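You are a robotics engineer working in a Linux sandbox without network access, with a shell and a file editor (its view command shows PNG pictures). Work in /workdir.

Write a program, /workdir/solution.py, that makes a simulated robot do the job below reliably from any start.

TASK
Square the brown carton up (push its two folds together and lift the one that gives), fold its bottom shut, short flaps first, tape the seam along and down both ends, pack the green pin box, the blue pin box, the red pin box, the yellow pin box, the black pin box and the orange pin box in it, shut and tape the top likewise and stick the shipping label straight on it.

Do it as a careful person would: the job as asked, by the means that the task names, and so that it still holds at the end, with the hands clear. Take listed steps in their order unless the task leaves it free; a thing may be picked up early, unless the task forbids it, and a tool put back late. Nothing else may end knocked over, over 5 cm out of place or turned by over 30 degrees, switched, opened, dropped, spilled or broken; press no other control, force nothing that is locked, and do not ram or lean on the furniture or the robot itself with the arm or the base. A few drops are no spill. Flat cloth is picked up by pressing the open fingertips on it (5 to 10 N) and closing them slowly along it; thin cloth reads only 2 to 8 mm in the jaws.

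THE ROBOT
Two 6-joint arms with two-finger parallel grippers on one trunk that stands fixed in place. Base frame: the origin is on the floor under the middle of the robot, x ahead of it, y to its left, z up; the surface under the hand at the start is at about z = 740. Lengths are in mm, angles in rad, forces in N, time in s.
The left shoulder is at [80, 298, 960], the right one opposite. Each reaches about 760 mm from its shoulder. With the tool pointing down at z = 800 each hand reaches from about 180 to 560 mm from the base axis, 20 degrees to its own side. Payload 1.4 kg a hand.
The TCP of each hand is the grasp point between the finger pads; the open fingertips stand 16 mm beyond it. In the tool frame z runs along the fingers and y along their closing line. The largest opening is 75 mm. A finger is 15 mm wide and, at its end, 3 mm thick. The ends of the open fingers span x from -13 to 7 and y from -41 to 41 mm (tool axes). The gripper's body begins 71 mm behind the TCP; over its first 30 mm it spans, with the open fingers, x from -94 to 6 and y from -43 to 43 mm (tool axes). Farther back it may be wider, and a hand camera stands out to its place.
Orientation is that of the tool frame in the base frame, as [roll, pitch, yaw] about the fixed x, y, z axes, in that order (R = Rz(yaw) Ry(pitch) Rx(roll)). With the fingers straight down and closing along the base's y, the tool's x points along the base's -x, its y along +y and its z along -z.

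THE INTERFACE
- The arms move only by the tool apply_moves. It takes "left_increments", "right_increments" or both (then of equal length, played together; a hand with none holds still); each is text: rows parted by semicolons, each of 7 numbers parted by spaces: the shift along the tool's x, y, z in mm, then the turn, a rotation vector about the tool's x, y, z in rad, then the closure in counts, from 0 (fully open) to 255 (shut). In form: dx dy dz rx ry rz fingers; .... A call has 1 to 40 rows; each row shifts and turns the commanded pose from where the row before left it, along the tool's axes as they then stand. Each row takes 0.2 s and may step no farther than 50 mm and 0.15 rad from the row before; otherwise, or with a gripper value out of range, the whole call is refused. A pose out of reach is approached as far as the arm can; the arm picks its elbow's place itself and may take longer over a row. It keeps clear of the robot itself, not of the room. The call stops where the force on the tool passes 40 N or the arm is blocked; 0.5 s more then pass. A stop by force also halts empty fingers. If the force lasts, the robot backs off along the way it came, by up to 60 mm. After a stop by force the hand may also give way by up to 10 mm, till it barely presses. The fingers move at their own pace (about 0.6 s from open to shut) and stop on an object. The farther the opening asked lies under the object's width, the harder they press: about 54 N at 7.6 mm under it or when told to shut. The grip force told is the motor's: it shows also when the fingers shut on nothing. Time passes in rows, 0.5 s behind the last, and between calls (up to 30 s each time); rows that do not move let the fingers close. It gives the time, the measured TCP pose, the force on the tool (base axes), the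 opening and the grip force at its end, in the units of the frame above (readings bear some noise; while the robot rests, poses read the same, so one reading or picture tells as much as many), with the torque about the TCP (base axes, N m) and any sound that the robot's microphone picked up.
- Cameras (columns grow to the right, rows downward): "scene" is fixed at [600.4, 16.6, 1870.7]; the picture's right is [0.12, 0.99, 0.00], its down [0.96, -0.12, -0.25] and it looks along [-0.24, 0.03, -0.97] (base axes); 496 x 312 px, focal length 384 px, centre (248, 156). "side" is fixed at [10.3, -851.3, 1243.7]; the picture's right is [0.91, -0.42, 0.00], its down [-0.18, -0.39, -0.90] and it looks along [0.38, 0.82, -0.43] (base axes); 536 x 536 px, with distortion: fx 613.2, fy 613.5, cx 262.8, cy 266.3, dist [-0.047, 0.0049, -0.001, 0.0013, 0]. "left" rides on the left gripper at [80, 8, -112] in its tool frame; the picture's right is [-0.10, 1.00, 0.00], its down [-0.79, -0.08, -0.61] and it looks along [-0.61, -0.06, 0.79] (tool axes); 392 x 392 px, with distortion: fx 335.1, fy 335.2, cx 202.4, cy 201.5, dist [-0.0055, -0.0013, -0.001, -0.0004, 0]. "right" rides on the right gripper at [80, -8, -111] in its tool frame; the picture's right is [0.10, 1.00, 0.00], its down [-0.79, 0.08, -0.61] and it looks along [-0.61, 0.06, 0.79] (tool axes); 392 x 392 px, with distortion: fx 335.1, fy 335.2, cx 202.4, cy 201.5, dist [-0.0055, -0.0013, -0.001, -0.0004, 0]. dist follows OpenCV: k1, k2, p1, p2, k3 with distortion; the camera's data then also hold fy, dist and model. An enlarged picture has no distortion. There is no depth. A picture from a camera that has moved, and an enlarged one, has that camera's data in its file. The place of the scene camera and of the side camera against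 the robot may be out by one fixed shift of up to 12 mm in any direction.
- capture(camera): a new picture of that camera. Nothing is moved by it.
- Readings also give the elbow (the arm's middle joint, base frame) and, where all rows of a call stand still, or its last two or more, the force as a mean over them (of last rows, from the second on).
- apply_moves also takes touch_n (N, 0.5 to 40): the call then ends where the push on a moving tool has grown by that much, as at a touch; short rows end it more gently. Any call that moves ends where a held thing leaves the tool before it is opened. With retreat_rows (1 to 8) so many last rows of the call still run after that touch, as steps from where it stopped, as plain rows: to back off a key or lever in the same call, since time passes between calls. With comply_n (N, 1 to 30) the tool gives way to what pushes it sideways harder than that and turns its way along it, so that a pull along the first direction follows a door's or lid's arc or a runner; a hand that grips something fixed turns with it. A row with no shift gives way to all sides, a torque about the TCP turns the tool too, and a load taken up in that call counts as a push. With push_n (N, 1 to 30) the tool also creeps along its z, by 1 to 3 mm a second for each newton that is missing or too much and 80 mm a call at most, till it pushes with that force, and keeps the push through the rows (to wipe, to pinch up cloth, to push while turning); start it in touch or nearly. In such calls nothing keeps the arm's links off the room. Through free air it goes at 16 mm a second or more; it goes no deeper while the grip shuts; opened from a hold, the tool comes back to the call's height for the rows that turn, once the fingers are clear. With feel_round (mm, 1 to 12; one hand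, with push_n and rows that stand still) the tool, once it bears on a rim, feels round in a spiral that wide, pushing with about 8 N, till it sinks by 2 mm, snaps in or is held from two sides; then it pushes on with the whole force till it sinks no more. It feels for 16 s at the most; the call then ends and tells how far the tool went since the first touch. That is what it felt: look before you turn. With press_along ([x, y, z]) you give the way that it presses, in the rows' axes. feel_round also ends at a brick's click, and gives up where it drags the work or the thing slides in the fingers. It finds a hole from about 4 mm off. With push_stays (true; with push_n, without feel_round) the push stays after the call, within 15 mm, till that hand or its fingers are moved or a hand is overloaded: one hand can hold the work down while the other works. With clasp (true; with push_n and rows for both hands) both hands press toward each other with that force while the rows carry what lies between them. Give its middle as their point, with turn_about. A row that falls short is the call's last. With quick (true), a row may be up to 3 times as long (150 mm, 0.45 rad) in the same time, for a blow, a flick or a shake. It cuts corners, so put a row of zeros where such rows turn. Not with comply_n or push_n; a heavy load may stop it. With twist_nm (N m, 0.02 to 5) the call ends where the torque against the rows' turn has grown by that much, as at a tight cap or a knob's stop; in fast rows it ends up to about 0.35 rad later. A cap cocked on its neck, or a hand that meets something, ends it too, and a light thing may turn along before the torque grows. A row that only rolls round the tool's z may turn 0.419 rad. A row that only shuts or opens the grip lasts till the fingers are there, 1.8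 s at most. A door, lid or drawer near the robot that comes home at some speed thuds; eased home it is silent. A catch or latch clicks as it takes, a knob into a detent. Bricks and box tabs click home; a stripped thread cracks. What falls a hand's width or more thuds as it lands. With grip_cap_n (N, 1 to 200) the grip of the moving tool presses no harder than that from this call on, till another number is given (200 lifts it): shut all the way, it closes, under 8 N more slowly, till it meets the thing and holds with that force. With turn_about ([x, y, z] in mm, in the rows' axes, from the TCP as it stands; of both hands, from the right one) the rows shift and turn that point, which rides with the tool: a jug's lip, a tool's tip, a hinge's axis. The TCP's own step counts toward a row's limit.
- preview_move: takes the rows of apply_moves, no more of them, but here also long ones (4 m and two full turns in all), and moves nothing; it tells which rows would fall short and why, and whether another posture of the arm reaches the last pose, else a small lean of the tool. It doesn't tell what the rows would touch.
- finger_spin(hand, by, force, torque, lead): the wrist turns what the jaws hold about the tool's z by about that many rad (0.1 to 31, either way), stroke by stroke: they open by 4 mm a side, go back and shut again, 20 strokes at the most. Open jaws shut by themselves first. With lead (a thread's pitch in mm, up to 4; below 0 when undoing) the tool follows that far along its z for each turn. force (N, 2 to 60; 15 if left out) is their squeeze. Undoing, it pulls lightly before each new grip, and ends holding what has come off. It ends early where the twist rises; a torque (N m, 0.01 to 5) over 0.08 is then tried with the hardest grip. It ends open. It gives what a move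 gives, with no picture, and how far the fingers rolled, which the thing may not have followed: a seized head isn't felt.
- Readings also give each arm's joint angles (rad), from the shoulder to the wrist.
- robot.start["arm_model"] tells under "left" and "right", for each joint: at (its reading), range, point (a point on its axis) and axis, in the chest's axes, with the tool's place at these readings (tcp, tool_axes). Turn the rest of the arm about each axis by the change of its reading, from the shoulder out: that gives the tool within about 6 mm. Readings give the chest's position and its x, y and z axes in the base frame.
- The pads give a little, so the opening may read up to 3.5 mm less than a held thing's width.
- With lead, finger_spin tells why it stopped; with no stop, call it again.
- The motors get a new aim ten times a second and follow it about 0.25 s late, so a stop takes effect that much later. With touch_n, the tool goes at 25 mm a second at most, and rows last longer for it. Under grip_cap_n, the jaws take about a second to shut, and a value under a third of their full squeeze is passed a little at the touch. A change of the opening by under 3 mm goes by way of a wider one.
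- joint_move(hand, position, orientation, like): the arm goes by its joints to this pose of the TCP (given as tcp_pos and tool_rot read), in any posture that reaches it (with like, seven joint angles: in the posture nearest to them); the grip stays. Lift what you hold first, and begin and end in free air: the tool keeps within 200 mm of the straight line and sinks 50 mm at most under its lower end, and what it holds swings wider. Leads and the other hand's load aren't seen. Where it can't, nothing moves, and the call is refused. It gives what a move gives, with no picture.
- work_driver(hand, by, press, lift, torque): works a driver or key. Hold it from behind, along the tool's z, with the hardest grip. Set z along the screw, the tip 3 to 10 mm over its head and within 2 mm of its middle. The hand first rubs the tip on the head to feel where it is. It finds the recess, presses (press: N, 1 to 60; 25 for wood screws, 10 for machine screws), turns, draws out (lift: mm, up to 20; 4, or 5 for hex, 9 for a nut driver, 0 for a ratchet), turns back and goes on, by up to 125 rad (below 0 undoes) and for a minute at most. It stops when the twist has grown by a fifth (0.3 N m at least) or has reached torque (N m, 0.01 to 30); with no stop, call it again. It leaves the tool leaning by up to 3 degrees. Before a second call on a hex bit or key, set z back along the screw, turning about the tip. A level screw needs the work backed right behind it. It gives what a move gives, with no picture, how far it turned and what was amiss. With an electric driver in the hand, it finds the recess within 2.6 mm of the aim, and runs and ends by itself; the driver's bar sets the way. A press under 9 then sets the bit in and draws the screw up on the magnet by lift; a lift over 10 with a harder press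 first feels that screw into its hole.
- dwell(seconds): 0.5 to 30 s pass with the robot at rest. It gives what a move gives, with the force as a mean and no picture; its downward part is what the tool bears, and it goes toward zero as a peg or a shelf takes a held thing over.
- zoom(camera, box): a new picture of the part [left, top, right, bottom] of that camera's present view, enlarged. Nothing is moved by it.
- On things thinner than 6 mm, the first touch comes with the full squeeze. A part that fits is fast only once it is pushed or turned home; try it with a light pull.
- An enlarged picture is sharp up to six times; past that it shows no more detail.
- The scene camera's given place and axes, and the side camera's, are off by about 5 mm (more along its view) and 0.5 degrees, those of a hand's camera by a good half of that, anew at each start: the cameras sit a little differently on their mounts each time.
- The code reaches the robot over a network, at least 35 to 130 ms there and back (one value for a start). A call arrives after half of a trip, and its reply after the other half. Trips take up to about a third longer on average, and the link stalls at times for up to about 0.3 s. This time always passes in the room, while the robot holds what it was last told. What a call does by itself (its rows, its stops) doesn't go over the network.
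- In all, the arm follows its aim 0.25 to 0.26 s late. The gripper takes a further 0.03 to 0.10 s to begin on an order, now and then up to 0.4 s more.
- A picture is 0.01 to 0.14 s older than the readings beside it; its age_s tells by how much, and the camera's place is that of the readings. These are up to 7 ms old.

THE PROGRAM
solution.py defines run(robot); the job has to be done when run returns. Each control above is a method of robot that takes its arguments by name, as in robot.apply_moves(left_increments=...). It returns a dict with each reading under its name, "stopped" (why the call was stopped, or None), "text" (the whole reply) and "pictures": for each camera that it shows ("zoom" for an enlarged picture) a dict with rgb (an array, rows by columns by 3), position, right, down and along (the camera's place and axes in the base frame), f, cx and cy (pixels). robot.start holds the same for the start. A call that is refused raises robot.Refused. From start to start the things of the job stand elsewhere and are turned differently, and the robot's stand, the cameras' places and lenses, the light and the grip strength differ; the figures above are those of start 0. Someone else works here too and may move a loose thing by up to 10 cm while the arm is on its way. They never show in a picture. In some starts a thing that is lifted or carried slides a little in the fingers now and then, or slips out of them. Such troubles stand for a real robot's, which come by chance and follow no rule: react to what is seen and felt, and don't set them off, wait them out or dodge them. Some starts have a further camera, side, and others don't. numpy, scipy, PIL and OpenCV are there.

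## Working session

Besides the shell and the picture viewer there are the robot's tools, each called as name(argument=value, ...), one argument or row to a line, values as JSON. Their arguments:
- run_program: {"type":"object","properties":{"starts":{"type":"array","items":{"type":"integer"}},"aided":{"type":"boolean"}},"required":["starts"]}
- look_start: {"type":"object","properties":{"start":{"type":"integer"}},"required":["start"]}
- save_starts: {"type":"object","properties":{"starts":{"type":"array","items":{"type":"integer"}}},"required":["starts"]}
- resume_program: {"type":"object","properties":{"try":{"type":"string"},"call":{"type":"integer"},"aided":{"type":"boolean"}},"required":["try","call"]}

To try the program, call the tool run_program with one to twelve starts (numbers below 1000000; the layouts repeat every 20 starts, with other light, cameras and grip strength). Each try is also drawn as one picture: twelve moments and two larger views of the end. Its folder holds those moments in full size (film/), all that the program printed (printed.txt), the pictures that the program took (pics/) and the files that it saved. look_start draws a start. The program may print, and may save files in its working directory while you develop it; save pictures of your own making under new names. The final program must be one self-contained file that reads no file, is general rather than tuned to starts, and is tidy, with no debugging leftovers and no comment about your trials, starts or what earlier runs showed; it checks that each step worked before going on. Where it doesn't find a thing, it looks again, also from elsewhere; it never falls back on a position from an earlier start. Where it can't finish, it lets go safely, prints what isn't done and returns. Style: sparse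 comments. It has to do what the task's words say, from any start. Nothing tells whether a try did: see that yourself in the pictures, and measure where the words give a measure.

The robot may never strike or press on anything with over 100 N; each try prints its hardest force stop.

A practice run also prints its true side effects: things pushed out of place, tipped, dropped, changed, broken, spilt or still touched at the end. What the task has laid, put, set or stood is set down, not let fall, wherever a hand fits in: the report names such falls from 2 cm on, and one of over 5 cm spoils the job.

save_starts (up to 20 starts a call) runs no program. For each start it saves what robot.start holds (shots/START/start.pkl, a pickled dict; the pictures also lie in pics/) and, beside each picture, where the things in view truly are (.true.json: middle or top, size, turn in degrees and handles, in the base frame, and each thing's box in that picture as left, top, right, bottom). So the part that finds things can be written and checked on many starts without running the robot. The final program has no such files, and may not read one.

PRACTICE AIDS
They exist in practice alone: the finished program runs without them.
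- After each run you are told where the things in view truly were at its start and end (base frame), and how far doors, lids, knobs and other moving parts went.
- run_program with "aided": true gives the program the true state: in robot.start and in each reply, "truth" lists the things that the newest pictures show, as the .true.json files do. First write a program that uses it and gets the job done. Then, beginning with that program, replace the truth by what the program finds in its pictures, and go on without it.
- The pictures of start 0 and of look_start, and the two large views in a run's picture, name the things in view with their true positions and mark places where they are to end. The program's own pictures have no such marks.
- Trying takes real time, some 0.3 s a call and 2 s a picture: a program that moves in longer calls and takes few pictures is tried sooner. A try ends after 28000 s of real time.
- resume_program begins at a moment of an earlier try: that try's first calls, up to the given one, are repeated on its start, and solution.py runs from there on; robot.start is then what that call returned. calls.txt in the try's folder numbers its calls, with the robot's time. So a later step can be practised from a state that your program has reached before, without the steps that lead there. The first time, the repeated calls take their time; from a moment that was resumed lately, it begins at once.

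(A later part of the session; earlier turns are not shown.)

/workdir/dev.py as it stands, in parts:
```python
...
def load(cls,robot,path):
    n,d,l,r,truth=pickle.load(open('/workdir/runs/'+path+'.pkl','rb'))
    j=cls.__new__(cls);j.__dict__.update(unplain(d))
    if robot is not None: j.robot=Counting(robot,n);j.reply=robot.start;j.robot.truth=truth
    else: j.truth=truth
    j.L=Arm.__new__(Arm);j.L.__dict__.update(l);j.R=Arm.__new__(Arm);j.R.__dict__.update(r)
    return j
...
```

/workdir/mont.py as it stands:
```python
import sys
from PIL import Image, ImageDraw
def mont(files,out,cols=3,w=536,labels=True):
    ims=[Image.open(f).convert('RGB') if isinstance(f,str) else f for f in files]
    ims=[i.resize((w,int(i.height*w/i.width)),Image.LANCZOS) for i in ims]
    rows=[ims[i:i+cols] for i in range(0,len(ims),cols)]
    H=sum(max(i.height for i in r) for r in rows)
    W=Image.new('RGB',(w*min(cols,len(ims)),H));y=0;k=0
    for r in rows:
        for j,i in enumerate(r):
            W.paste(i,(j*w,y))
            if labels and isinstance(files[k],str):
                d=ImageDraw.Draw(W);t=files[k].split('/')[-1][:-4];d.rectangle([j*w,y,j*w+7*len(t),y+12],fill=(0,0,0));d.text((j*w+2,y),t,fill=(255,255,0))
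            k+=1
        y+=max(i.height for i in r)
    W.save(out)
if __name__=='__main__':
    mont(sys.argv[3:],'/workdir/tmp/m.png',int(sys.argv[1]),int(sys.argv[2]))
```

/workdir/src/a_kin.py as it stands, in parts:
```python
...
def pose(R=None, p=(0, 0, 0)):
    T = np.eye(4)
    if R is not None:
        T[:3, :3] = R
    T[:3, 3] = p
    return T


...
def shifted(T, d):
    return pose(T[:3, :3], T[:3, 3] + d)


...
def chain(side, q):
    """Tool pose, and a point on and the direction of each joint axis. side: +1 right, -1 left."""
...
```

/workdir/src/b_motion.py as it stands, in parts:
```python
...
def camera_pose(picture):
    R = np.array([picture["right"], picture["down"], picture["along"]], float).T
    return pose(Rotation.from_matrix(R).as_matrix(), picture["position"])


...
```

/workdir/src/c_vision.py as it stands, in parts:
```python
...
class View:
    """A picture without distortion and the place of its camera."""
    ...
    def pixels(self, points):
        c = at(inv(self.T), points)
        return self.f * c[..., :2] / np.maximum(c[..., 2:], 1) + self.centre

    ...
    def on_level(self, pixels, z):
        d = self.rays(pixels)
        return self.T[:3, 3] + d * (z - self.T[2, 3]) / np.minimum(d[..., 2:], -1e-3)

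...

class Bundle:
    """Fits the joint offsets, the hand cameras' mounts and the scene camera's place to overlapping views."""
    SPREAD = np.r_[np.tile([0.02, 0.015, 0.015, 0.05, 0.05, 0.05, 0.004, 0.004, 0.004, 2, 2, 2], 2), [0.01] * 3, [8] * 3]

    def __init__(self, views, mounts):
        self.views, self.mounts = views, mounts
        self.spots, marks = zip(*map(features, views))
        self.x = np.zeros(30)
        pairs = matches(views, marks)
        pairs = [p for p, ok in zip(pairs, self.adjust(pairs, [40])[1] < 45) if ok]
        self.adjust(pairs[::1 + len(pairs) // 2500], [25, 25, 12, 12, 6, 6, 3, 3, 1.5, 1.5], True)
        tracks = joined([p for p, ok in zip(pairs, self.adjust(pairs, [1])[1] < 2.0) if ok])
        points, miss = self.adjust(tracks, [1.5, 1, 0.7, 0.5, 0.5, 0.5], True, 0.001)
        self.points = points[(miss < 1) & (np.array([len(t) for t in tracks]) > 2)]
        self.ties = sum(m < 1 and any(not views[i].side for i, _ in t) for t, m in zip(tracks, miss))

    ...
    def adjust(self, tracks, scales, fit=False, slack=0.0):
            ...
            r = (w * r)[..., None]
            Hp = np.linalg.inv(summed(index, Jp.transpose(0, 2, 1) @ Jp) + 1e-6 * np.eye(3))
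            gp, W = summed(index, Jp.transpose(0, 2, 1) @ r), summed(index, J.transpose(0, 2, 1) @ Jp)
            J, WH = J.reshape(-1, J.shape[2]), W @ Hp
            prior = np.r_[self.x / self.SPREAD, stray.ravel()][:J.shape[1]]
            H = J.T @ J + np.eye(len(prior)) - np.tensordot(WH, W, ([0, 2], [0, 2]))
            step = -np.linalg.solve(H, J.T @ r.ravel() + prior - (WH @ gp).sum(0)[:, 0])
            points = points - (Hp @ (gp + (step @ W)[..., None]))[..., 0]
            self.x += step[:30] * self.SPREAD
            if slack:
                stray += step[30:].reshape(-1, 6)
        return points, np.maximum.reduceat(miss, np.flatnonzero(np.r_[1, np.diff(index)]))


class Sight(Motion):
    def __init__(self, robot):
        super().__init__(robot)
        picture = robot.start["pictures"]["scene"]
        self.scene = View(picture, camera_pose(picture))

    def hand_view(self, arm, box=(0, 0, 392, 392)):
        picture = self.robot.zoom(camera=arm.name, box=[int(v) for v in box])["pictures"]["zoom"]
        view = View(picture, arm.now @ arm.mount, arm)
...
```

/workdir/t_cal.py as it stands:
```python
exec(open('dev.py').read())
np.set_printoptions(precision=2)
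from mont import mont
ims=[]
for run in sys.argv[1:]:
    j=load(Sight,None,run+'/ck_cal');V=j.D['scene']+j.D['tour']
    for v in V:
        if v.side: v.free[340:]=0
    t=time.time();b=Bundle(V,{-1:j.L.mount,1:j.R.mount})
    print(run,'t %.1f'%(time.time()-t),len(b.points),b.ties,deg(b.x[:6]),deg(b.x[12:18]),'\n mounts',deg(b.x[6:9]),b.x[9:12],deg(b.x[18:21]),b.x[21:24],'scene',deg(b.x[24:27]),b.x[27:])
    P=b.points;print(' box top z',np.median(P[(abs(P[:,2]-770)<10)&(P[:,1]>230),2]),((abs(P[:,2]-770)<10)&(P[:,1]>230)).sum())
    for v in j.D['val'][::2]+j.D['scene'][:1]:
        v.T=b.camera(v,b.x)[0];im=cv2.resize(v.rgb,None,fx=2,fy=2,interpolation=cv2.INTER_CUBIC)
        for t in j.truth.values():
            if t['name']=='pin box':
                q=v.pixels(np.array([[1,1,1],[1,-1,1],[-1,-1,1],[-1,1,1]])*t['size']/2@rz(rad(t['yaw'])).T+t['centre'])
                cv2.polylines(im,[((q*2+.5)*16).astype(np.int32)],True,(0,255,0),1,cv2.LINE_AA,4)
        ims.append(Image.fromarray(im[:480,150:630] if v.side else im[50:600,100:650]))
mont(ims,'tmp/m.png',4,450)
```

```bash
cd /workdir && for r in 022 023 026 027 031 034; do echo "#### $r"; cat runs/${r}_start0/solution.py; done; echo; cat old/dev1.py | tail -40
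```

```text
#### 022
exec(open('/workdir/dev.py').read())
def run(robot):
    j=load(Motion,robot,'014_start0/ck_a90');L,R=j.L,j.R
    F=pose(rz(rad(4)),[437,84,740]);u,v=F[:3,0],F[:3,1];W=44;zl=6.2
    def lt(y,z,a=38): return tip(at(F,[20,y,z]),-v*np.tan(rad(a))-Z+.1*u,-u)
    def r0(t):
        t=rad(t);return tip(at(F,[15,-110-162*np.cos(t)-3*np.sin(t),160*np.sin(t)-8]),v*np.tan(rad(-3))-Z+.3*u,-u)
    cp=vec(0,-W/2,2)
    def rt(y,z,a=30):
        Rm=axes(v*np.tan(rad(a))-Z+.2*u,-u);return pose(Rm,at(F,[15,y,z])-Rm@cp)
    def loc(a): return at(inv(F)@a.now,[0,0,16] if a is L else cp)
    def look(n):
        T=shot(j,n,at(F,[0,-20,90]),230);log(n,brief(T),loc(L),loc(R),L.force,R.force)
        return [t['now'] for t in T if t['name'].endswith(('left wall','right wall'))][0]
    def arc(t,dz=0,a=30,dy=0):
        t=rad(t);return rt(-111-160*np.cos(t)-3*np.sin(t)+dy,160*np.sin(t)+6+dz,a)
    L.loads={};R.loads={}
    j.move({L:lt(114,zl-3),R:[r0(a) for a in range(85,19,-5)]},step=12)
    j.move({R:shifted(R.aim,-v*25+Z*25)});th=look('rel')
    R.fingers=counts(W)
    j.move({R:[arc(th,45,dy=-25),arc(th,4,dy=-12)]},step=15);look('grip');save(j,'grip')
    def push(f,el=0):
        d=v*np.cos(el)-Z*np.sin(el)
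        L.loads['p']=(-v*f*np.cos(el),[0,0,14]);R.loads['p']=(d*f,cp)
    for t,f in [(th,6),(38,5),(50,4),(65,3),(80,2)]:
        push(f,rad(t*.42));j.move({L:lt(112,zl-3),R:arc(t)},step=6)
        if t in(50,): look(f'a{t}')
    L.loads={};R.loads={'p':(-Z*6+v,[0,W/2,14])}
    j.move({L:lt(114,zl-3),R:arc(86,0,22)},step=4,rest=3);look('top');save(j,'top')
    j.move({L:[lt(130,20),lt(200,110),lt(300,220,20)]},step=20);look('loff');save(j,'loff')
    for t in (120,140,160):
        R.loads={'p':(-Z*4+v,[0,W/2,14])}
        j.move({R:[arc(a,0,22) for a in range(90,106,5)]},step=10);R.loads={}
        j.move({R:[arc(a,0,22) for a in range(110,t+1,5)]},step=10,rest=3);look(f'a{t}')
        j.move({R:[arc(a,4,26) for a in range(t,74,-5)]},step=12,rest=2);look(f'r{t}');save(j,f'r{t}')
#### 023
exec(open('/workdir/dev.py').read())
def run(robot):
    j=load(Motion,robot,'022_start0/ck_r140');L,R=j.L,j.R
    def look(n,c=(410,0,860)):
        T=shot(j,n,vec(*c),260);log(n,brief(T),L.force,R.force);return T
    L.loads={};R.loads={}
    j.move({R:shifted(R.aim,vec(0,-40,50))});R.fingers=255;L.fingers=255
    T=look('free');c=tget(T,'brown carton');th=rad([t['now'] for t in T if t['name'].endswith(('left wall','right wall'))][0])
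    F=pose(rz(rad(c['yaw']+90)),[*c['centre'][:2],740])
    M=F@pose(None,[0,-80*np.cos(th),3+80*np.sin(th)])
    def hand(arm,M,out,p,dz=0,g=35):
        # M: carton middle; hand pitched by p in M's axes
        s=arm.side;p=rad(p);g=rad(g)
        d=vec(np.sin(p),0,-np.cos(p));x=vec(-np.cos(p),0,-np.sin(p))
        return M@tip([0,-s*(113+out),dz],s*Y*np.cos(g)+d*np.sin(g),x)
    p0=50
    for a in (L,R): log(a.name,[round(a.margin(hand(a,M,o,p)),2) for o in (0,30) for p in (30,40,50,60)])
    j.move({L:shifted(hand(L,M,40,p0),Z*90),R:shifted(hand(R,M,40,p0),Z*90)})
    g={L:hand(L,M,15,p0,-5),R:hand(R,M,15,p0,5)};j.move(g);j.settle(g);look('pre');save(j,'pre')
    def both(M,f):
        for a in (L,R): a.loads={'c':(M[:3,1]*a.side*f,[0,0,16])} if f else {}
    both(M,6);j.move({L:hand(L,M,0,p0,-5),R:hand(R,M,0,p0,5)},step=3,rest=2);look('clasp');state(j)
    def go(Ms,**k): j.move({L:[hand(L,m,0,p0,-5) for m in Ms],R:[hand(R,m,0,p0,5) for m in Ms]},**k)
    M1=pose(None,[410,-40,900]);both(M1,6)
    go([shifted(M,Z*30),M1],step=12);look('up');state(j)
    for a in (45,90):
        Ms=[M1@pose(ry(rad(b))) for b in range(a-30,a+1,15)]
        log([[round(h.margin(hand(h,m,0,p0)),2) for h in (L,R)] for m in Ms])
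        go(Ms,step=12,turn=.08);look(f't{a}');state(j)
    M2=pose(ry(rad(90)),[410,-40,868]);go([M2],step=6);look('down');state(j)
    both(M2,0);j.move({L:hand(L,M2,30,p0,-5),R:hand(R,M2,30,p0,5)},step=6);T=look('off');save(j,'stand')
    for t in T: log({k:v for k,v in t.items() if k in('name','centre','now','yaw','tilt','foot_top_z')}) if 'carton' in t['name'] else 0
#### 026
exec(open('/workdir/dev.py').read())
def run(robot):
    j=load(Motion,robot,'024_start0/ck_r160');L,R=j.L,j.R
    look=lambda n:look2(j,n,(410,-40,920))
    M=pose(rz(rad(7)),[428,-44,913])
    def hand(arm,W,z,out=4):
        s=arm.side
        return M@tip([-42,-s*(113+out-W/2),z],-Z+.05*X,-X)
    def go(W,z,out=4,**k):
        for a in(L,R): a.fingers=counts(W)
        j.move({a:hand(a,W,z,out) for a in(L,R)},**k)
    log([mg(a,[hand(a,75,z) for z in(60,0,-25)]) for a in(L,R)])
    j.move({a:shifted(a.aim,Z*30) for a in(L,R)})
    go(75,55,8);j.settle({a:a.aim for a in(L,R)});look('over');state(j)
    for a in(L,R): a.loads={'p':(-Z*3,[0,0,16])}
    go(75,-25,8,step=10,rest=3);look('down');state(j);save(j,'down')
    for W in (55,35,20,8):
        go(W,-25,2,step=5,rest=3);look(f'w{W}');state(j);log(L.squeeze,R.squeeze)
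    go(75,-25,8,step=10,rest=3)
    for a in(L,R): a.loads={}
    go(75,55,8);look('rel');save(j,'rel')
#### 027
exec(open('/workdir/dev.py').read())
def run(robot):
    j=load(Motion,robot,'026_start0/ck_down');L,R=j.L,j.R
    look=lambda n:look2(j,n,(400,-40,920))
    M=pose(rz(rad(7)),[427,-42,913])
    def hand(M,arm,W,z,out=4):
        return M@tip([-42,-arm.side*(113+out-W/2),z],-Z+.05*X,-X)
    for a in(L,R): a.fingers=counts(6)
    j.move({a:hand(M,a,8,-25,2) for a in(L,R)},step=8,grip_cap_n=20)
    j.hold(L,R,rows=3);look('pinch');state(j)
    for a in(L,R): a.loads={};a.last=a.now;a.cmd=a.read.copy() if j.reply['stopped'] else a.cmd
    M2=pose(rz(rad(35)),[400,-50,913])
    log([mg(a,[hand(M2,a,8,z,2) for z in(-25,55)]) for a in(L,R)])
    j.move({a:[hand(M,a,8,-15,2)]+[hand(blend(M,M2,s),a,8,-15,2) for s in(.33,.66,1)]+[hand(M2,a,8,-26,2)] for a in(L,R)},step=12,rest=2);look('moved');state(j)
    for a in(L,R): a.fingers=counts(75)
    j.move({a:hand(M2,a,75,-25,8) for a in(L,R)},step=10,rest=1,grip_cap_n=200)
    j.move({a:hand(M2,a,75,30,8) for a in(L,R)});T=look('rel')
    c=tget(T,'brown carton');yaw=rad(c['yaw']+90);M=pose(rz(yaw),[*c['centre'][:2],917])@pose(None,[81.5,0,0]);j.M=M;log(M[:3,3])
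    def fl(arm,e,th,rho,v,out=0,pitch=40,lean=25):
        t=rad(th);s=arm.side
        p=vec(e*80,v,0)+rho*(-e*X*np.sin(t)+Z*np.cos(t))+(4+out)*(e*X*np.cos(t)+Z*np.sin(t))
        z=s*Y*np.tan(rad(lean))-Z+X*np.tan(rad(pitch))
        return tip(at(M,p),M[:3,:3]@z,-X)
    near=lambda t,o=0:fl(R,-1,t,58,0,o,np.interp(t,[0,90],[45,30]),20)
    far=lambda t,o=0:fl(L,1,t,58,0,o,np.interp(t,[0,90],[-25,-20]),45)
    log(mg(R,[near(t) for t in(0,45,90)]),mg(L,[far(t) for t in(0,45,90)]))
    L.fingers=R.fingers=255
    j.move({a:tip(at(M,[-30,-a.side*170,70]),M[:3,:3]@(a.side*Y*.6-Z+.3*X),-X) for a in (L,R)})
    j.move({R:[shifted(near(0,35),M[:3,:3]@vec(0,-150,10)),near(0,20)],L:[shifted(far(0,25),M[:3,:3]@vec(0,150,10)),far(0,20)]});j.settle({a:a.aim for a in(L,R)});look('pre');state(j);save(j,'pre')
    for a,b in((0,30),(30,60),(60,90)):
        for h,e in((R,-1),(L,1)): h.loads={'p':(M[:3,:3]@(-e*X*np.cos(rad(b))-Z*np.sin(rad(b)))*4,[0,0,16])}
        j.move({R:[near(t) for t in np.linspace(a,b,4)],L:[far(t) for t in np.linspace(a,b,4)]},step=8,rest=3);look(f'f{b}');state(j)
    for a in (L,R): a.loads={'p':(-Z*8,[0,0,16])}
    j.move({R:near(90),L:far(90)},rest=5);look('press');state(j);save(j,'shut')
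    j.robot.dwell(seconds=20);look('held')
    for a in (L,R): a.loads={}
    j.move({R:[near(t) for t in np.linspace(90,20,5)],L:[far(t) for t in np.linspace(90,20,5)]},step=12,rest=3);look('rel');save(j,'roof')
#### 031
exec(open('/workdir/dev.py').read())
def run(robot):
    j=load(Motion,robot,'030_start0/ck_ready');L,R=j.L,j.R;H=j.H
    M=pose(rz(rad(36)),[400,-45,920]);j.M=M;Mr=M[:3,:3];t=Mr[:,1]
    g=lambda s,h,lam:gun_at(at(M,[0,s,h]),t,rad(lam))@H
    rp=at(inv(H),[0,0,0]);rol=lambda:at(inv(M)@R.now@inv(H),[0,0,0])
    def look(n,size=110):
        T=shot(j,n,at(M,rol()),size);log(n,brief(T),rol(),Mr.T@R.force,names(T),at(R.now@inv(H),[-141.5,50.5,0]))
    def press(ft,fz): R.loads['p']=(t*ft-Z*fz,rp)
    j.move({R:g(-126,-48,12)},step=6,rest=2);press(4,0);j.move({R:g(-125,-48,12)},rest=5);look('wall');save(j,'wall')
    j.move({R:g(-125,-20,12)},step=5,rest=2);look('up')
    j.move({R:g(-125,-2,12)},step=5,rest=1)
    for a in (30,60,90):
        press(4*np.cos(rad(a))+1,7*np.sin(rad(a)));j.move({R:g(-113-12*np.cos(rad(a)),12*np.sin(rad(a)),14)},step=4,rest=1)
    look('corner')
    j.move({R:g(-70,12,16)},step=5,rest=2);look('top');save(j,'top')
#### 034
exec(open('/workdir/dev.py').read())
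def run(robot):
    j=load(Motion,robot,'033_start0/ck_top');L,R=j.L,j.R;H=j.H
    M=j.M;Mr=M[:3,:3];u,t=Mr[:,0],Mr[:,1]
    g=lambda s,h,lam:gun_at(at(M,[0,s,h]),t,rad(lam))@H
    rp=at(inv(H),[0,0,0]);rol=lambda:at(inv(M)@R.now@inv(H),[0,0,0])
    def look(n,size=260,c=None):
        T=shot(j,n,at(M,c if c is not None else [0,60,60]),size);log(n,brief(T),rol(),names(T),at(R.now@inv(H),[-141.5,50.5,0]))
    def step(s,h,lam,ft,fz,st=6):
        R.loads['p']=(t*ft+Z*fz,rp)
        j.move({R:g(s,h,lam)},step=st)
        log(f'{s:.0f} {h:.0f}',rol(),'F',Mr.T@R.force,'dr',Mr.T@deg(rotvec(R.aim[:3,:3]@R.now[:3,:3].T)),'L',at(inv(M)@L.now,[0,0,14]))
    step(-70,6,16,1,-7)
    P=lambda uu,v,h:M@tip([uu,v,h],-Z-X*.35-Y*.35,Y)
    log(mg(L,[P(60,-20,0),P(60,20,0),P(60,20,40)]))
    L.loads={};j.move({L:shifted(L.aim,Z*25)},step=10);L.fingers=255;look('loff')
    j.move({L:[P(60,0,30),P(60,-10,0)]},step=12);L.loads={'p':(-Z*14,[0,0,14])};j.move({L:P(60,-10,0)},rest=2);look('lon');save(j,'lon')
    for s in (-40,0,40,70,90): 
        step(s,6,np.interp(s,[-70,90],[16,46]),3,-6)
        if s in(0,): look(f's{s}')
    look('s90');shot(j,'sc',at(M,[0,60,60]),300,('scene',));save(j,'s90')

        n=t['name'].replace('brown carton','C')
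        if 'now' in t: s.append(f"{''.join(w[0] for w in n.split()[1:])}{'' if 'wall' in n else ''}={t['now']:.0f}" if 'wall' not in n else f"{n.split()[1]}W={t['now']:.0f}")
        elif n in('C','red tape gun'): s.append(f"{n}{[int(v) for v in t['centre']]} yaw{t['yaw']:.0f} tilt{t['tilt']}")
    return ' '.join(s)
def tip(p,z,x,back=16):
    Rm=axes(z,x);return pose(Rm,np.asarray(p,float)-back*Rm[:,2])
def fresh(robot,cls=None):
    j=(cls or Motion)(Counting(robot));j.cams=cams_of(robot)
    j.L.offset=rad([.67,-.1,-1.32,1.54,2.75,1.43]);j.R.offset=rad([.03,.01,.42,.59,-.62,-1.58])
    return j
def taus(a):
    _,P,A=chain(a.side,a.q);tau=np.array([np.dot(np.cross((a.read[:3,3]-P[i])/1000,a.force)+a.moment,A[i]) for i in range(6)])
    log('   tau',np.round(tau,2).tolist(),'dq',np.round(ik(a.side,a.cmd)[0]-a.q,3).tolist())
def hzoom(j,name,arm,pt,size):
    C=arm.now@arm.mount;c=at(inv(C),pt);u=335*c[:2]/c[2]+202;h=max(33,335*size/c[2])
    r=j.robot.zoom(camera=arm.name,box=[int(v) for v in np.clip([u[0]-h,u[1]-h,u[0]+h,u[1]+h],0,392)]);_k[0]+=1
    Image.fromarray(r['pictures']['zoom']['rgb']).save(f's{_k[0]:02d}_{name}_{arm.name}.png');return r
def gun_at(p,t,lam):
    """gun frame with origin at the roller's middle"""
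    a=-(Z*np.cos(lam)+t*np.sin(lam));b=-t*np.cos(lam)+Z*np.sin(lam)
    return pose(np.column_stack([a,b,np.cross(a,b)]),p)
def gtruth(T): return [(t['centre'],t['yaw'],t['tilt']) for t in T or [] if 'gun' in t['name']]
def names(T): return [t['name'] for t in T or [] if 'carton' not in t['name'] and 'pin' not in t['name']]
def tget(T,name):
    return next((t for t in T or [] if t['name']==name or t['name']=='brown carton '+name),None)
def mg(arm,Ts): return np.round([arm.margin(T) for T in Ts],2).tolist()
def look2(j,n,c,size=220,cams=('side',)):
    T=shot(j,n,vec(*c),size,cams);T2=j.robot.capture(camera='scene')['truth'];T=list({t['name']:t for t in (T or [])+T2}.values());log(n,brief(T),j.L.force,j.R.force);return T
def flipped(ph,a0):
    s,c=np.sin(rad(ph)),np.cos(rad(ph));return pose(axes([s,0,-c],[c,0,s]),[a0,33.3,-2])
def natural(ph,a0):
    s,c=np.sin(rad(ph)),np.cos(rad(ph));return pose(axes([s,0,-c],[-c,0,-s]),[a0,33.3,-2])
def gun_pose(T):
    t=tget(T,'red tape gun');return pose(rz(rad(t['yaw'])),t['centre'])@pose(None,[141.5,-50.5,0])
def view_pose(arm,eye,target):
    z=unit(np.asarray(target,float)-eye);best=None
    for r in np.arange(0,360,10):
        T=pose(axes(z,np.cross(z,Z))@rz(rad(r)),eye)@inv(arm.mount);m=min(arm.margin(T),.4)-.0005*min(r,360-r)
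        if best is None or m>best[0]: best=(m,T)
    return best[1]
```

```bash
cd /workdir && cat > t_x.py <<'E'
exec(open('dev.py').read())
import json,glob
j=load(Sight,None,'038_start9/ck_cal')
for t in j.truth.values(): print(t['name'],t.get('centre'),t.get('yaw'))
print(glob.glob('shots/9/*'),glob.glob('shots/9/pics/*'))
T=json.load(open(glob.glob('shots/9/pics/*scene.true.json')[0]))
T=T if isinstance(T,list) else T.get('things',T)
for t in T:
    if 'box' in t: print(t['name'],t.get('centre'),t['box'],j.scene.pixels(t['centre']))
E
python3 t_x.py; cat runs/038_start9/calls.txt | head -5; ls runs/038_start9
```

```text
brown carton [302.0, 130.0, 742.0] -90.0
pin box [315.0, 465.0, 755.0] -4.0
brown carton inside None -90.0
pin box [385.0, 287.0, 755.0] 0.0
pin box [436.0, 457.0, 755.0] 110.0
pin box [298.0, 385.0, 755.0] 14.0
pin box [250.0, 300.0, 755.0] -20.0
pin box [521.0, 387.0, 755.0] -75.0
shipping label [246.0, -429.0, 815.0] -80.0
brown carton back wall [301.0, -30.0, 751.0] None
brown carton back bottom flap [212.0, -29.0, 751.0] None
brown carton front bottom flap [213.0, 131.0, 742.0] None
brown carton left wall [302.0, 160.0, 748.0] None
brown carton left bottom flap [217.0, 161.0, 748.0] None
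brown carton back top flap [390.0, -30.0, 751.0] None
brown carton front top flap [391.0, 130.0, 742.0] None
label feeder [271.0, -425.0, 777.0] -80.0
red tape gun [344.0, -235.0, 769.0] -3.0
carton leaflet [546.0, 78.0, 885.0] -87.0
brown carton left top flap [387.0, 160.0, 748.0] None
brown carton right top flap [386.0, -60.0, 745.0] None
brown carton right wall [301.0, -60.0, 745.0] None
['shots/9/start.pkl', 'shots/9/pics'] ['shots/9/pics/000_scene.png', 'shots/9/pics/000_left.json', 'shots/9/pics/000_left.png', 'shots/9/pics/000_side.true.json', 'shots/9/pics/000_scene.json', 'shots/9/pics/000_scene.true.json', 'shots/9/pics/000_right.true.json', 'shots/9/pics/000_right.png', 'shots/9/pics/000_left.true.json', 'shots/9/pics/000_side.json', 'shots/9/pics/000_right.json', 'shots/9/pics/000_side.png']
pin box [315.0, 465.0, 755.0] [80, 132, 105, 158] [101.  141.4]
pin box [385.0, 287.0, 755.0] [144, 126, 169, 155] [163.7 137.9]
pin box [436.0, 457.0, 755.0] [104, 101, 127, 116] [119.9 108.3]
pin box [298.0, 385.0, 755.0] [104, 143, 126, 170] [122.6 153.9]
pin box [250.0, 300.0, 755.0] [119, 164, 150, 195] [142.2 176.8]
pin box [521.0, 387.0, 755.0] [130, 85, 158, 102] [150.9  91.8]
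shipping label [246.0, -429.0, 815.0] [372, 235, 402, 284] [393.2 254.9]
brown carton back wall [301.0, -30.0, 751.0] [206, 178, 265, 221] [253.6 194.9]
brown carton back bottom flap [212.0, -29.0, 751.0] [197, 202, 271, 252] [243.7 223.8]
brown carton front bottom flap [213.0, 131.0, 742.0] [146, 202, 207, 227] [191.7 206.9]
brown carton left wall [302.0, 160.0, 748.0] [155, 157, 215, 200] [193.  175.5]
brown carton left bottom flap [217.0, 161.0, 748.0] [146, 184, 205, 227] [182.3 202. ]
brown carton back top flap [390.0, -30.0, 751.0] [265, 159, 295, 185] [262.7 167.4]
1 5.1 s apply_moves
2 5.3 s capture
3 5.4 s zoom
4 5.5 s zoom
5 5.7 s zoom
calls.txt
ck_cal.pkl
film
film.png
log.txt
pics
printed.txt
solution.py
```

```bash
cd /workdir && python3 t_cal.py 038_start9
```

```text
038_start9 t 1.8 110 160 [-1.95  0.96  0.11  5.88  0.82  0.42] [ 1.84  0.41 -0.03  0.39 -0.81  4.04] 
 mounts [-0.13  0.25  0.27] [-2.16 -2.25  2.19] [-0.14 -0.08  0.07] [-2.88  2.36 -1.21] scene [-0.66 -0.49 -1.81] [ 9.86 -8.97  5.73]
 box top z 772.0999583439259 10
```

View /workdir/tmp/m.png

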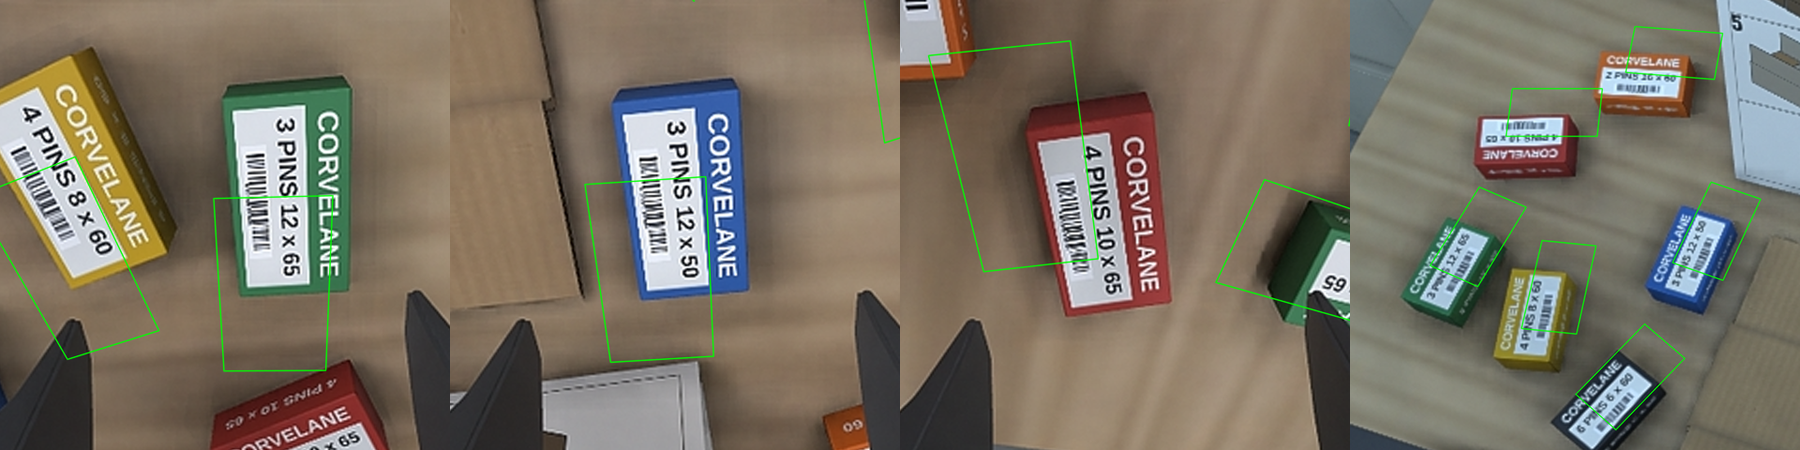

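```bash
cd /workdir && cat > t_x.py <<'E'
exec(open('dev.py').read())
import json,glob
np.set_printoptions(precision=2)
def corners(t):
    c=np.array(list(itertools.product((-.5,.5),repeat=3)))*t['size']
    return c@rz(rad(t['yaw'])).T+t['centre']
for k in range(20):
    s=pickle.load(open(f'shots/{k}/start.pkl','rb'));p=s['pictures']['scene'];v=View(p,camera_pose(p))
    T=json.load(open(f'shots/{k}/pics/000_scene.true.json'));T=T if isinstance(T,list) else T.get('things',T)
    out=[]
    for t in T:
        if t['name'] in('pin box','label feeder','shipping label') and 'box' in t:
            u=v.pixels(corners(t))+.5;b=np.r_[u.min(0),u.max(0)];B=np.array(t['box'])
            if abs((b[2:]-b[:2])-(B[2:]-B[:2])).max()<3:
                z=t['centre'][2];out.append((t['name'][:3],(v.on_level((B[:2]+B[2:])/2,z)-v.on_level((b[:2]+b[2:])/2,z))[:2]))
    print(k,v.T[:3,3],p['f'],p.get('dist'),'pins',np.mean([o[1] for o in out if o[0]=='pin'],0),'feeder',[o[1] for o in out if o[0]!='pin'])
E
python3 t_x.py 2>&1 | grep -v Warn; python3 - <<'E'
import json
print(json.load(open('/workdir/shots/9/pics/000_left.true.json')))
print(json.load(open('/workdir/shots/9/pics/000_left.json')))
E
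```

```text
0 [ 600.4   16.6 1870.7] 383.7 None pins [-8.4  -6.64] feeder [array([ -9.87, -11.31])]
1 [ 626.2  216.3 1808.6] 346.3 None pins [7.55 2.23] feeder [array([0.79, 2.35])]
2 [ 422.2  319.9 1826.5] 315.2 None pins [ 6.46 -7.5 ] feeder [array([  6.91, -13.27])]
3 [ 378.3  224.1 2210.6] 364.2 None pins [ 4.09 -3.68] feeder [array([  8.7 , -11.53])]
4 [  33.5  -87.6 1883. ] 398.0 None pins [ 6.95 -0.08] feeder [array([ 5.77, -6.59])]
5 [ -70.4  347.9 2159.8] 418.0 None pins [ 7.63 -5.36] feeder []
6 [ 222.7 -571.5 2183.2] 379.7 None pins [ 6.62 11.44] feeder [array([4.37, 9.33])]
7 [-102.2  -59.8 2147.3] 428.6 None pins [-8.01  3.05] feeder [array([-8.81,  1.56])]
8 [ 592.9  319.1 1812. ] 304.3 None pins [-4.39 -0.57] feeder [array([-0.17,  3.68])]
9 [  40.3  -96.4 1838.1] 381.1 None pins [-12.95  19.64] feeder [array([-14.16,  14.23])]
10 [ 527.5 -505.5 2170.5] 343.7 None pins [-7.97 12.58] feeder [array([-5.75, -0.41])]
11 [ 554.6 -353.4 1841.6] 245.0 None pins [-3.21 -6.24] feeder [array([  3.13, -11.37])]
12 [ -89.9  359.2 2174.8] 428.6 None pins [4.79 4.33] feeder []
13 [ 555.1  127.1 1863.3] 368.8 None pins [-13.31  -2.05] feeder [array([-9.72, -8.61])]
14 [ 477.6 -170.2 1852.6] 281.7 None pins [  1.81 -12.61] feeder [array([ -2.21, -10.17])]
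15 [ 462.5 -363.5 1880.3] 238.6 None pins [ -7.56 -25.52] feeder [array([ -7.88, -20.38])]
16 [  57.6  174.5 1812.3] 428.6 None pins [ -4.75 -12.29] feeder [array([-1.81, -9.16])]
17 [ 172.6 -255.1 1875.8] 378.7 None pins [ 5.18 13.24] feeder [array([6.13, 5.38])]
18 [  62.9  -80.2 1862.5] 380.6 None pins [-3.83  4.58] feeder [array([-5.31,  4.12])]
19 [ 509.4   97.2 2222.8] 404.9 None pins [5.94 9.65] feeder [array([6.5 , 6.48])]
{'time_s': 0.0, 'things': [{'name': 'brown carton', 'centre': [302.0, 130.0, 742.0], 'size': [220.0, 96.0, 4.0], 'yaw': -90.0, 'tilt': 0, 'foot_top_z': [740.0, 743.0], 'box': [86, 103, 109, 173]}, {'name': 'pin box', 'centre': [315.0, 465.0, 755.0], 'size': [75.0, 44.0, 30.0], 'yaw': -4.0, 'tilt': 0, 'foot_top_z': [740.0, 770.0], 'box': [297, 103, 360, 186]}, {'name': 'brown carton inside', 'top': [260.0, 130.0, 823.0], 'size': [208.0, 148.0], 'yaw': -90.0}, {'name': 'pin box', 'centre': [385.0, 287.0, 755.0], 'size': [75.0, 44.0, 30.0], 'yaw': 0.0, 'tilt': 0, 'foot_top_z': [740.0, 770.0], 'box': [130, 181, 183, 253]}, {'name': 'pin box', 'centre': [436.0, 457.0, 755.0], 'size': [75.0, 44.0, 30.0], 'yaw': 110.0, 'tilt': 0, 'foot_top_z': [740.0, 770.0], 'box': [270, 223, 304, 274]}, {'name': 'pin box', 'centre': [298.0, 385.0, 755.0], 'size': [75.0, 44.0, 30.0], 'yaw': 14.0, 'tilt': 0, 'foot_top_z': [740.0, 770.0], 'box': [209, 88, 275, 182]}, {'name': 'pin box', 'centre': [250.0, 300.0, 755.0], 'size': [75.0, 44.0, 30.0], 'yaw': -20.0, 'tilt': 0, 'foot_top_z': [740.0, 770.0], 'box': [115, 44, 180, 145]}, {'name': 'pin box', 'centre': [521.0, 387.0, 755.0], 'size': [75.0, 44.0, 30.0], 'yaw': -75.0, 'tilt': 0, 'foot_top_z': [740.0, 770.0], 'box': [218, 271, 284, 323]}, {'name': 'shipping label', 'centre': [246.0, -429.0, 815.0], 'size': [76.0, 114.0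, 0.0], 'yaw': -80.0, 'tilt': 0, 'foot_top_z': [814.0, 816.0]}, {'name': 'brown carton back wall', 'centre': [301.0, -30.0, 751.0], 'moves': 'turns', 'axis': [-1.0, 0.01, 0.0], 'pivot': [301.0, -140.0, 749.0], 'now': 178.0, 'shut_open': [90.0, 0.0]}, {'name': 'brown carton back bottom flap', 'centre': [212.0, -29.0, 751.0], 'handles': [[180.0, -65.0, 751.0]], 'moves': 'turns', 'axis': [-0.01, -1.0, 0.0], 'pivot': [253.0, -30.0, 751.0], 'now': 0.0, 'shut_open': [90.0, 0.0]}, {'name': 'brown carton front bottom flap', 'centre': [213.0, 131.0, 742.0], 'handles': [[181.0, 166.0, 742.0]], 'moves': 'turns', 'axis': [0.01, 1.0, 0.0], 'pivot': [254.0, 130.0, 742.0], 'now': 0.0, 'shut_open': [90.0, 0.0], 'box': [-2, 9, 87, 104]}, {'name': 'brown carton left wall', 'centre': [302.0, 160.0, 748.0], 'moves': 'turns', 'axis': [-1.0, 0.01, 0.0], 'pivot': [302.0, 80.0, 749.0], 'now': 2.0, 'shut_open': [90.0, 0.0], 'box': [-2, 108, 109, 200]}, {'name': 'brown carton left bottom flap', 'centre': [217.0, 161.0, 748.0], 'handles': [[185.0, 135.0, 749.0]], 'moves': 'turns', 'axis': [-0.01, -1.0, 0.03], 'pivot': [258.0, 160.0, 748.0], 'now': 0.0, 'shut_open': [90.0, 0.0], 'box': [-2, 14, 87, 119]}, {'name': 'brown carton back top flap', 'centre': [390.0, -30.0, 751.0], 'handles': [[422.0, -30.0, 751.0]], 'moves': 'turns', 'axis': [0.01, 1.0, 0.0], 'pivot': [349.0, -30.0, 751.0], 'now': 0.0, 'shut_open': [90.0, 0.0]}, {'name': 'brown carton front top flap', 'centre': [391.0, 130.0, 742.0], 'handles': [[423.0, 129.0, 742.0]], 'moves': 'turns', 'axis': [-0.01, -1.0, 0.0], 'pivot': [350.0, 130.0, 742.0], 'now': 0.0, 'shut_open': [90.0, 0.0], 'box': [-1, 238, 127, 256]}]}
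{'position': [166.1, 370.8, 1062.8], 'right': [0.1059, 0.9944, 0.0046], 'down': [0.7952, -0.0874, 0.5999], 'along': [0.5969, -0.0599, -0.8001], 'f': 335.1, 'cx': 202.4, 'cy': 201.5, 'fy': 335.2, 'dist': [-0.0055, -0.0013, -0.001, -0.0004, 0], 'model': 'radial', 'age_s': 0.043}
```

```bash
cd /workdir && ls runs/038_start9/pics | head -8; cat > t_x.py <<'E'
exec(open('dev.py').read())
import json,glob
np.set_printoptions(precision=1)
for k,oL,oR in((9,[-1.95,.96,.11,5.88,.82,.42],[1.84,.41,-.03,.39,-.81,4.04]),(0,[.7,.3,-.6,.6,2.5,1.7],[.05,.6,-.5,.5,-.5,-1.7])):
    s=pickle.load(open(f'shots/{k}/start.pkl','rb'))
    for n,o in(('left',oL),('right',oR)):
        a=Arm(n,s);print(k,n,a.q,a.read[:3,3],'err',fk(a.side,a.q+rad(o))[:3,3]-a.read[:3,3], fk(a.side,a.q)[:3,3]-a.read[:3,3])
        m=s['arm_model'][n];print(np.array(m['point'])[[0,1,3,4,5,6]].ravel(),m['tcp'])
E
python3 t_x.py
```

```text
000_left.json
000_left.png
000_right.json
000_right.png
000_scene.json
000_scene.png
000_side.json
000_side.png
9 left [-0.3 -0.1  2.1  1.2  1.6 -0.3] [244.4 362.7 950.9] err [-26.6   1.1   3. ] [ 0.2  0.1 -0.2]
[ 60.  300.  -40.9  79.3 305.1   0.   49.9 297.3 262.2 291.7 361.5 230.5 329.  371.4 156.  290.4 361.5 121.2] [244.5, 362.6, -9.2]
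9 right [0.9 0.6 1.1 1.4 1.6 0.9] [267.8  45.  956.1] err [-14.    9.5  -1.5] [-0.1 -0.1  0.4]
[  60.  -300.   -40.9   71.8 -283.9    0.   164.  -158.4  213.2  312.8   44.   236.2  336.3   75.9  162.3  312.7   44.3  126.9] [267.9, 45.0, -3.8]
0 left [ 0.1 -0.   1.7  1.4  1.6  0.1] [ 282.9  274.3 1013.9] err [0.9 3.1 1.8] [ 0.5 -0.1  0.4]
[ 60.  300.  -40.9  79.9 298.1   0.   77.6 298.3 264.  326.9 275.2 294.4 366.3 271.6 220.4 327.  275.1 185.1] [283.0, 274.3, 54.1]
0 right [0.9 0.5 1.3 1.4 1.6 0.9] [272.7  12.  957. ] err [-1.1 -0.4 -1.1] [ 0.3 -0.1  0.1]
[  60.  -300.   -40.9   72.7 -284.5    0.   155.6 -183.4  229.4  315.4   11.5  237.5  340.7   42.4  163.7  315.9   11.9  128.2] [272.8, 12.0, -3.1]
```

```bash
cd /workdir && cat > t_x.py <<'E'
exec(open('dev.py').read())
import json,glob
np.set_printoptions(precision=2)
def corners(t):
    c=np.array(list(itertools.product((-.5,.5),repeat=3)))*t['size']
    return c@rz(rad(t['yaw'])).T+t['centre']
class B2(Bundle):
    def camera(self, view, x, slack=0.0):
        twists = np.zeros((36, 6))
        if view.side:
            first = 6 + 6 * view.side
            T, points, ways = chain(view.side, view.links + x[first:first + 6] + slack)
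            b=30+3*(view.side>0);T=shifted(T,x[b:b+3]);points=points+x[b:b+3];twists[b:b+3,3:]=np.eye(3)
            twists[first:first + 6] = np.c_[ways, np.cross(points, ways)]
            T, first = T @ self.mounts[view.side], first + 6
        else:
            T, first = view.T, 24
        T = T @ pose(rot(x[first:first + 3]), x[first + 3:first + 6])
        ways = T[:3, :3].T
        twists[first:first + 6] = np.block([[ways, np.cross(T[:3, 3], ways)], [0 * ways, ways]])
        return T, twists
src=open('src/c_vision.py').read();src=src[src.index('class Bundle'):src.index('class Sight')].replace('zeros(30)','zeros(36)').replace('step[:30]','step[:36]').replace('step[30:]','step[36:]').replace('self.points = ','self.miss=miss;self.points = ')
cam=B2.camera;exec(src);Bundle.camera=cam;S0=Bundle.SPREAD
for k in (9,0):
    j=load(Sight,None,f'038_start{k}/ck_cal');s=pickle.load(open(f'shots/{k}/start.pkl','rb'))
    T=json.load(open(f'shots/{k}/pics/000_scene.true.json'))['things'];v=j.scene;T0=v.T.copy()
    def bx(t): u=v.pixels(corners(t))+.5;return np.r_[u.min(0),u.max(0)]
    use=[t for t in T if t['name'] in('pin box','label feeder','shipping label') and 'box' in t and abs(np.diff(bx(t).reshape(2,2),axis=0)-np.diff(np.reshape(t['box'],(2,2)),axis=0)).max()<3]
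    def res(x):
        v.T=T0@pose(rot(x[:3]),x[3:]);return np.r_[np.concatenate([(bx(t)-t['box']).reshape(2,2).mean(0) for t in use])/.3,x/([.01]*3+[8]*3)]
    x=least_squares(res,np.zeros(6),x_scale=[.01]*3+[8]*3).x;res(x);print(k,'true scene',deg(x[:3]),x[3:],len(use))
    V=j.D['scene']+j.D['tour']
    for w in V:
        if w.side: w.free[340:]=0
        else: w.T=v.T
    for sb,ss in((1e-3,1),(1e-3,.05),(20,.05)):
        Bundle.SPREAD=np.r_[S0[:24],S0[24:]*ss,[sb]*6]
        b=Bundle(V,{-1:j.L.mount,1:j.R.mount})
        print(sb,ss,len(b.points),b.ties,(b.miss<1).sum(),np.median(b.miss).round(3),deg(b.x[:6]),deg(b.x[12:18]),'\n   mounts',deg(b.x[6:9]),b.x[9:12],deg(b.x[18:21]),b.x[21:24],'scene',deg(b.x[24:27]),b.x[27:30],'base',b.x[30:])
        for n,o,sh in(('left',b.x[:6],b.x[30:33]),('right',b.x[12:18],b.x[33:])):
            a=Arm(n,s);print('   err at start',fk(a.side,a.q+o)[:3,3]+sh-a.read[:3,3])
E
python3 t_x.py
```

```text
9 true scene [ 0.18  0.66 -0.18] [ 6.58 -3.55  8.51] 5
0.001 1 117 178 328 0.397 [-1.94  0.95  0.14  5.84  0.81  0.43] [ 1.84  0.4  -0.01  0.38 -0.81  4.04] 
   mounts [-0.13  0.26  0.27] [-2.18 -2.27  2.26] [-0.15 -0.08  0.07] [-2.84  2.3  -1.17] scene [-0.84 -1.15 -1.63] [ 3.23 -5.58 -2.39] base [ 0.  0. -0. -0. -0.  0.]
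   err at start [-26.53   1.     2.9 ]
   err at start [-14.05   9.48  -1.55]
0.001 0.05 81 117 243 0.726 [-1.15  1.6  -1.49  6.12  0.78  0.23] [ 0.2   0.13  0.38  0.19 -0.77  3.82] 
   mounts [0.43 0.25 0.37] [-4.73 -2.7  11.2 ] [-0.06 -0.17 -0.02] [-2.32  3.34 -1.27] scene [-0.22 -0.22 -0.06] [-2.    2.   -0.42] base [ 0. -0.  0. -0. -0.  0.]
   err at start [-19.43   0.67   6.57]
   err at start [-4.28  3.   -1.35]
20 0.05 112 170 316 0.461 [-0.02  0.64  0.06  5.95  0.81  0.46] [-0.03  0.68  0.25 -0.12 -0.84  3.74] 
   mounts [-0.21  0.16  0.18] [-1.78 -2.68  0.88] [-0.11 -0.09  0.04] [-2.52  1.77  0.71] scene [-0.04 -0.02  0.01] [-0.01  0.01 -0.01] base [26.43 -1.14 -5.97  4.99 -3.27  1.19]
   err at start [ 1.91 -5.48 -1.86]
   err at start [ 2.95  0.36 -3.41]
0 true scene [-0.17  0.16 -0.04] [5.68 4.66 4.14] 7
0.001 1 322 39 679 0.356 [ 0.76  0.51 -0.6   0.76  2.53  1.67] [ 0.06  0.63 -0.47  0.49 -0.48 -1.67] 
   mounts [-0.19  0.17  0.18] [-1.69 -0.51 -0.71] [-0.38 -0.08 -0.02] [-1.69  0.37  2.63] scene [0.56 0.   0.15] [ 0.94  7.47 -6.01] base [-0. -0. -0.  0.  0.  0.]
   err at start [0.41 3.04 1.19]
   err at start [-1.23 -0.47 -1.45]
0.001 0.05 329 39 685 0.364 [ 0.76  0.61 -0.62  0.67  2.51  1.72] [ 0.    0.72 -0.47  0.43 -0.48 -1.74] 
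   mounts [-0.18  0.18  0.19] [-1.69 -0.76  0.24] [-0.39 -0.09 -0.03] [-1.58  0.12  3.29] scene [0.05 0.03 0.01] [ 0.24 -0.5  -0.16] base [ 0. -0. -0.  0.  0. -0.]
   err at start [0.93 2.86 0.84]
   err at start [-0.73 -0.53 -2.  ]
20 0.05 324 39 679 0.358 [ 0.51  0.42 -0.52  0.76  2.54  1.64] [ 0.18  0.52 -0.36  0.5  -0.46 -1.73] 
   mounts [-0.18  0.17  0.17] [-1.62 -0.36 -0.78] [-0.4  -0.09 -0.02] [-1.74  0.63  2.47] scene [ 0.  0. -0.] [ 0. -0. -0.] base [ 1.75 -3.01 -5.1   3.63 -0.5  -5.07]
   err at start [ 1.88  1.08 -3.85]
   err at start [ 1.52 -0.99 -6.24]
```

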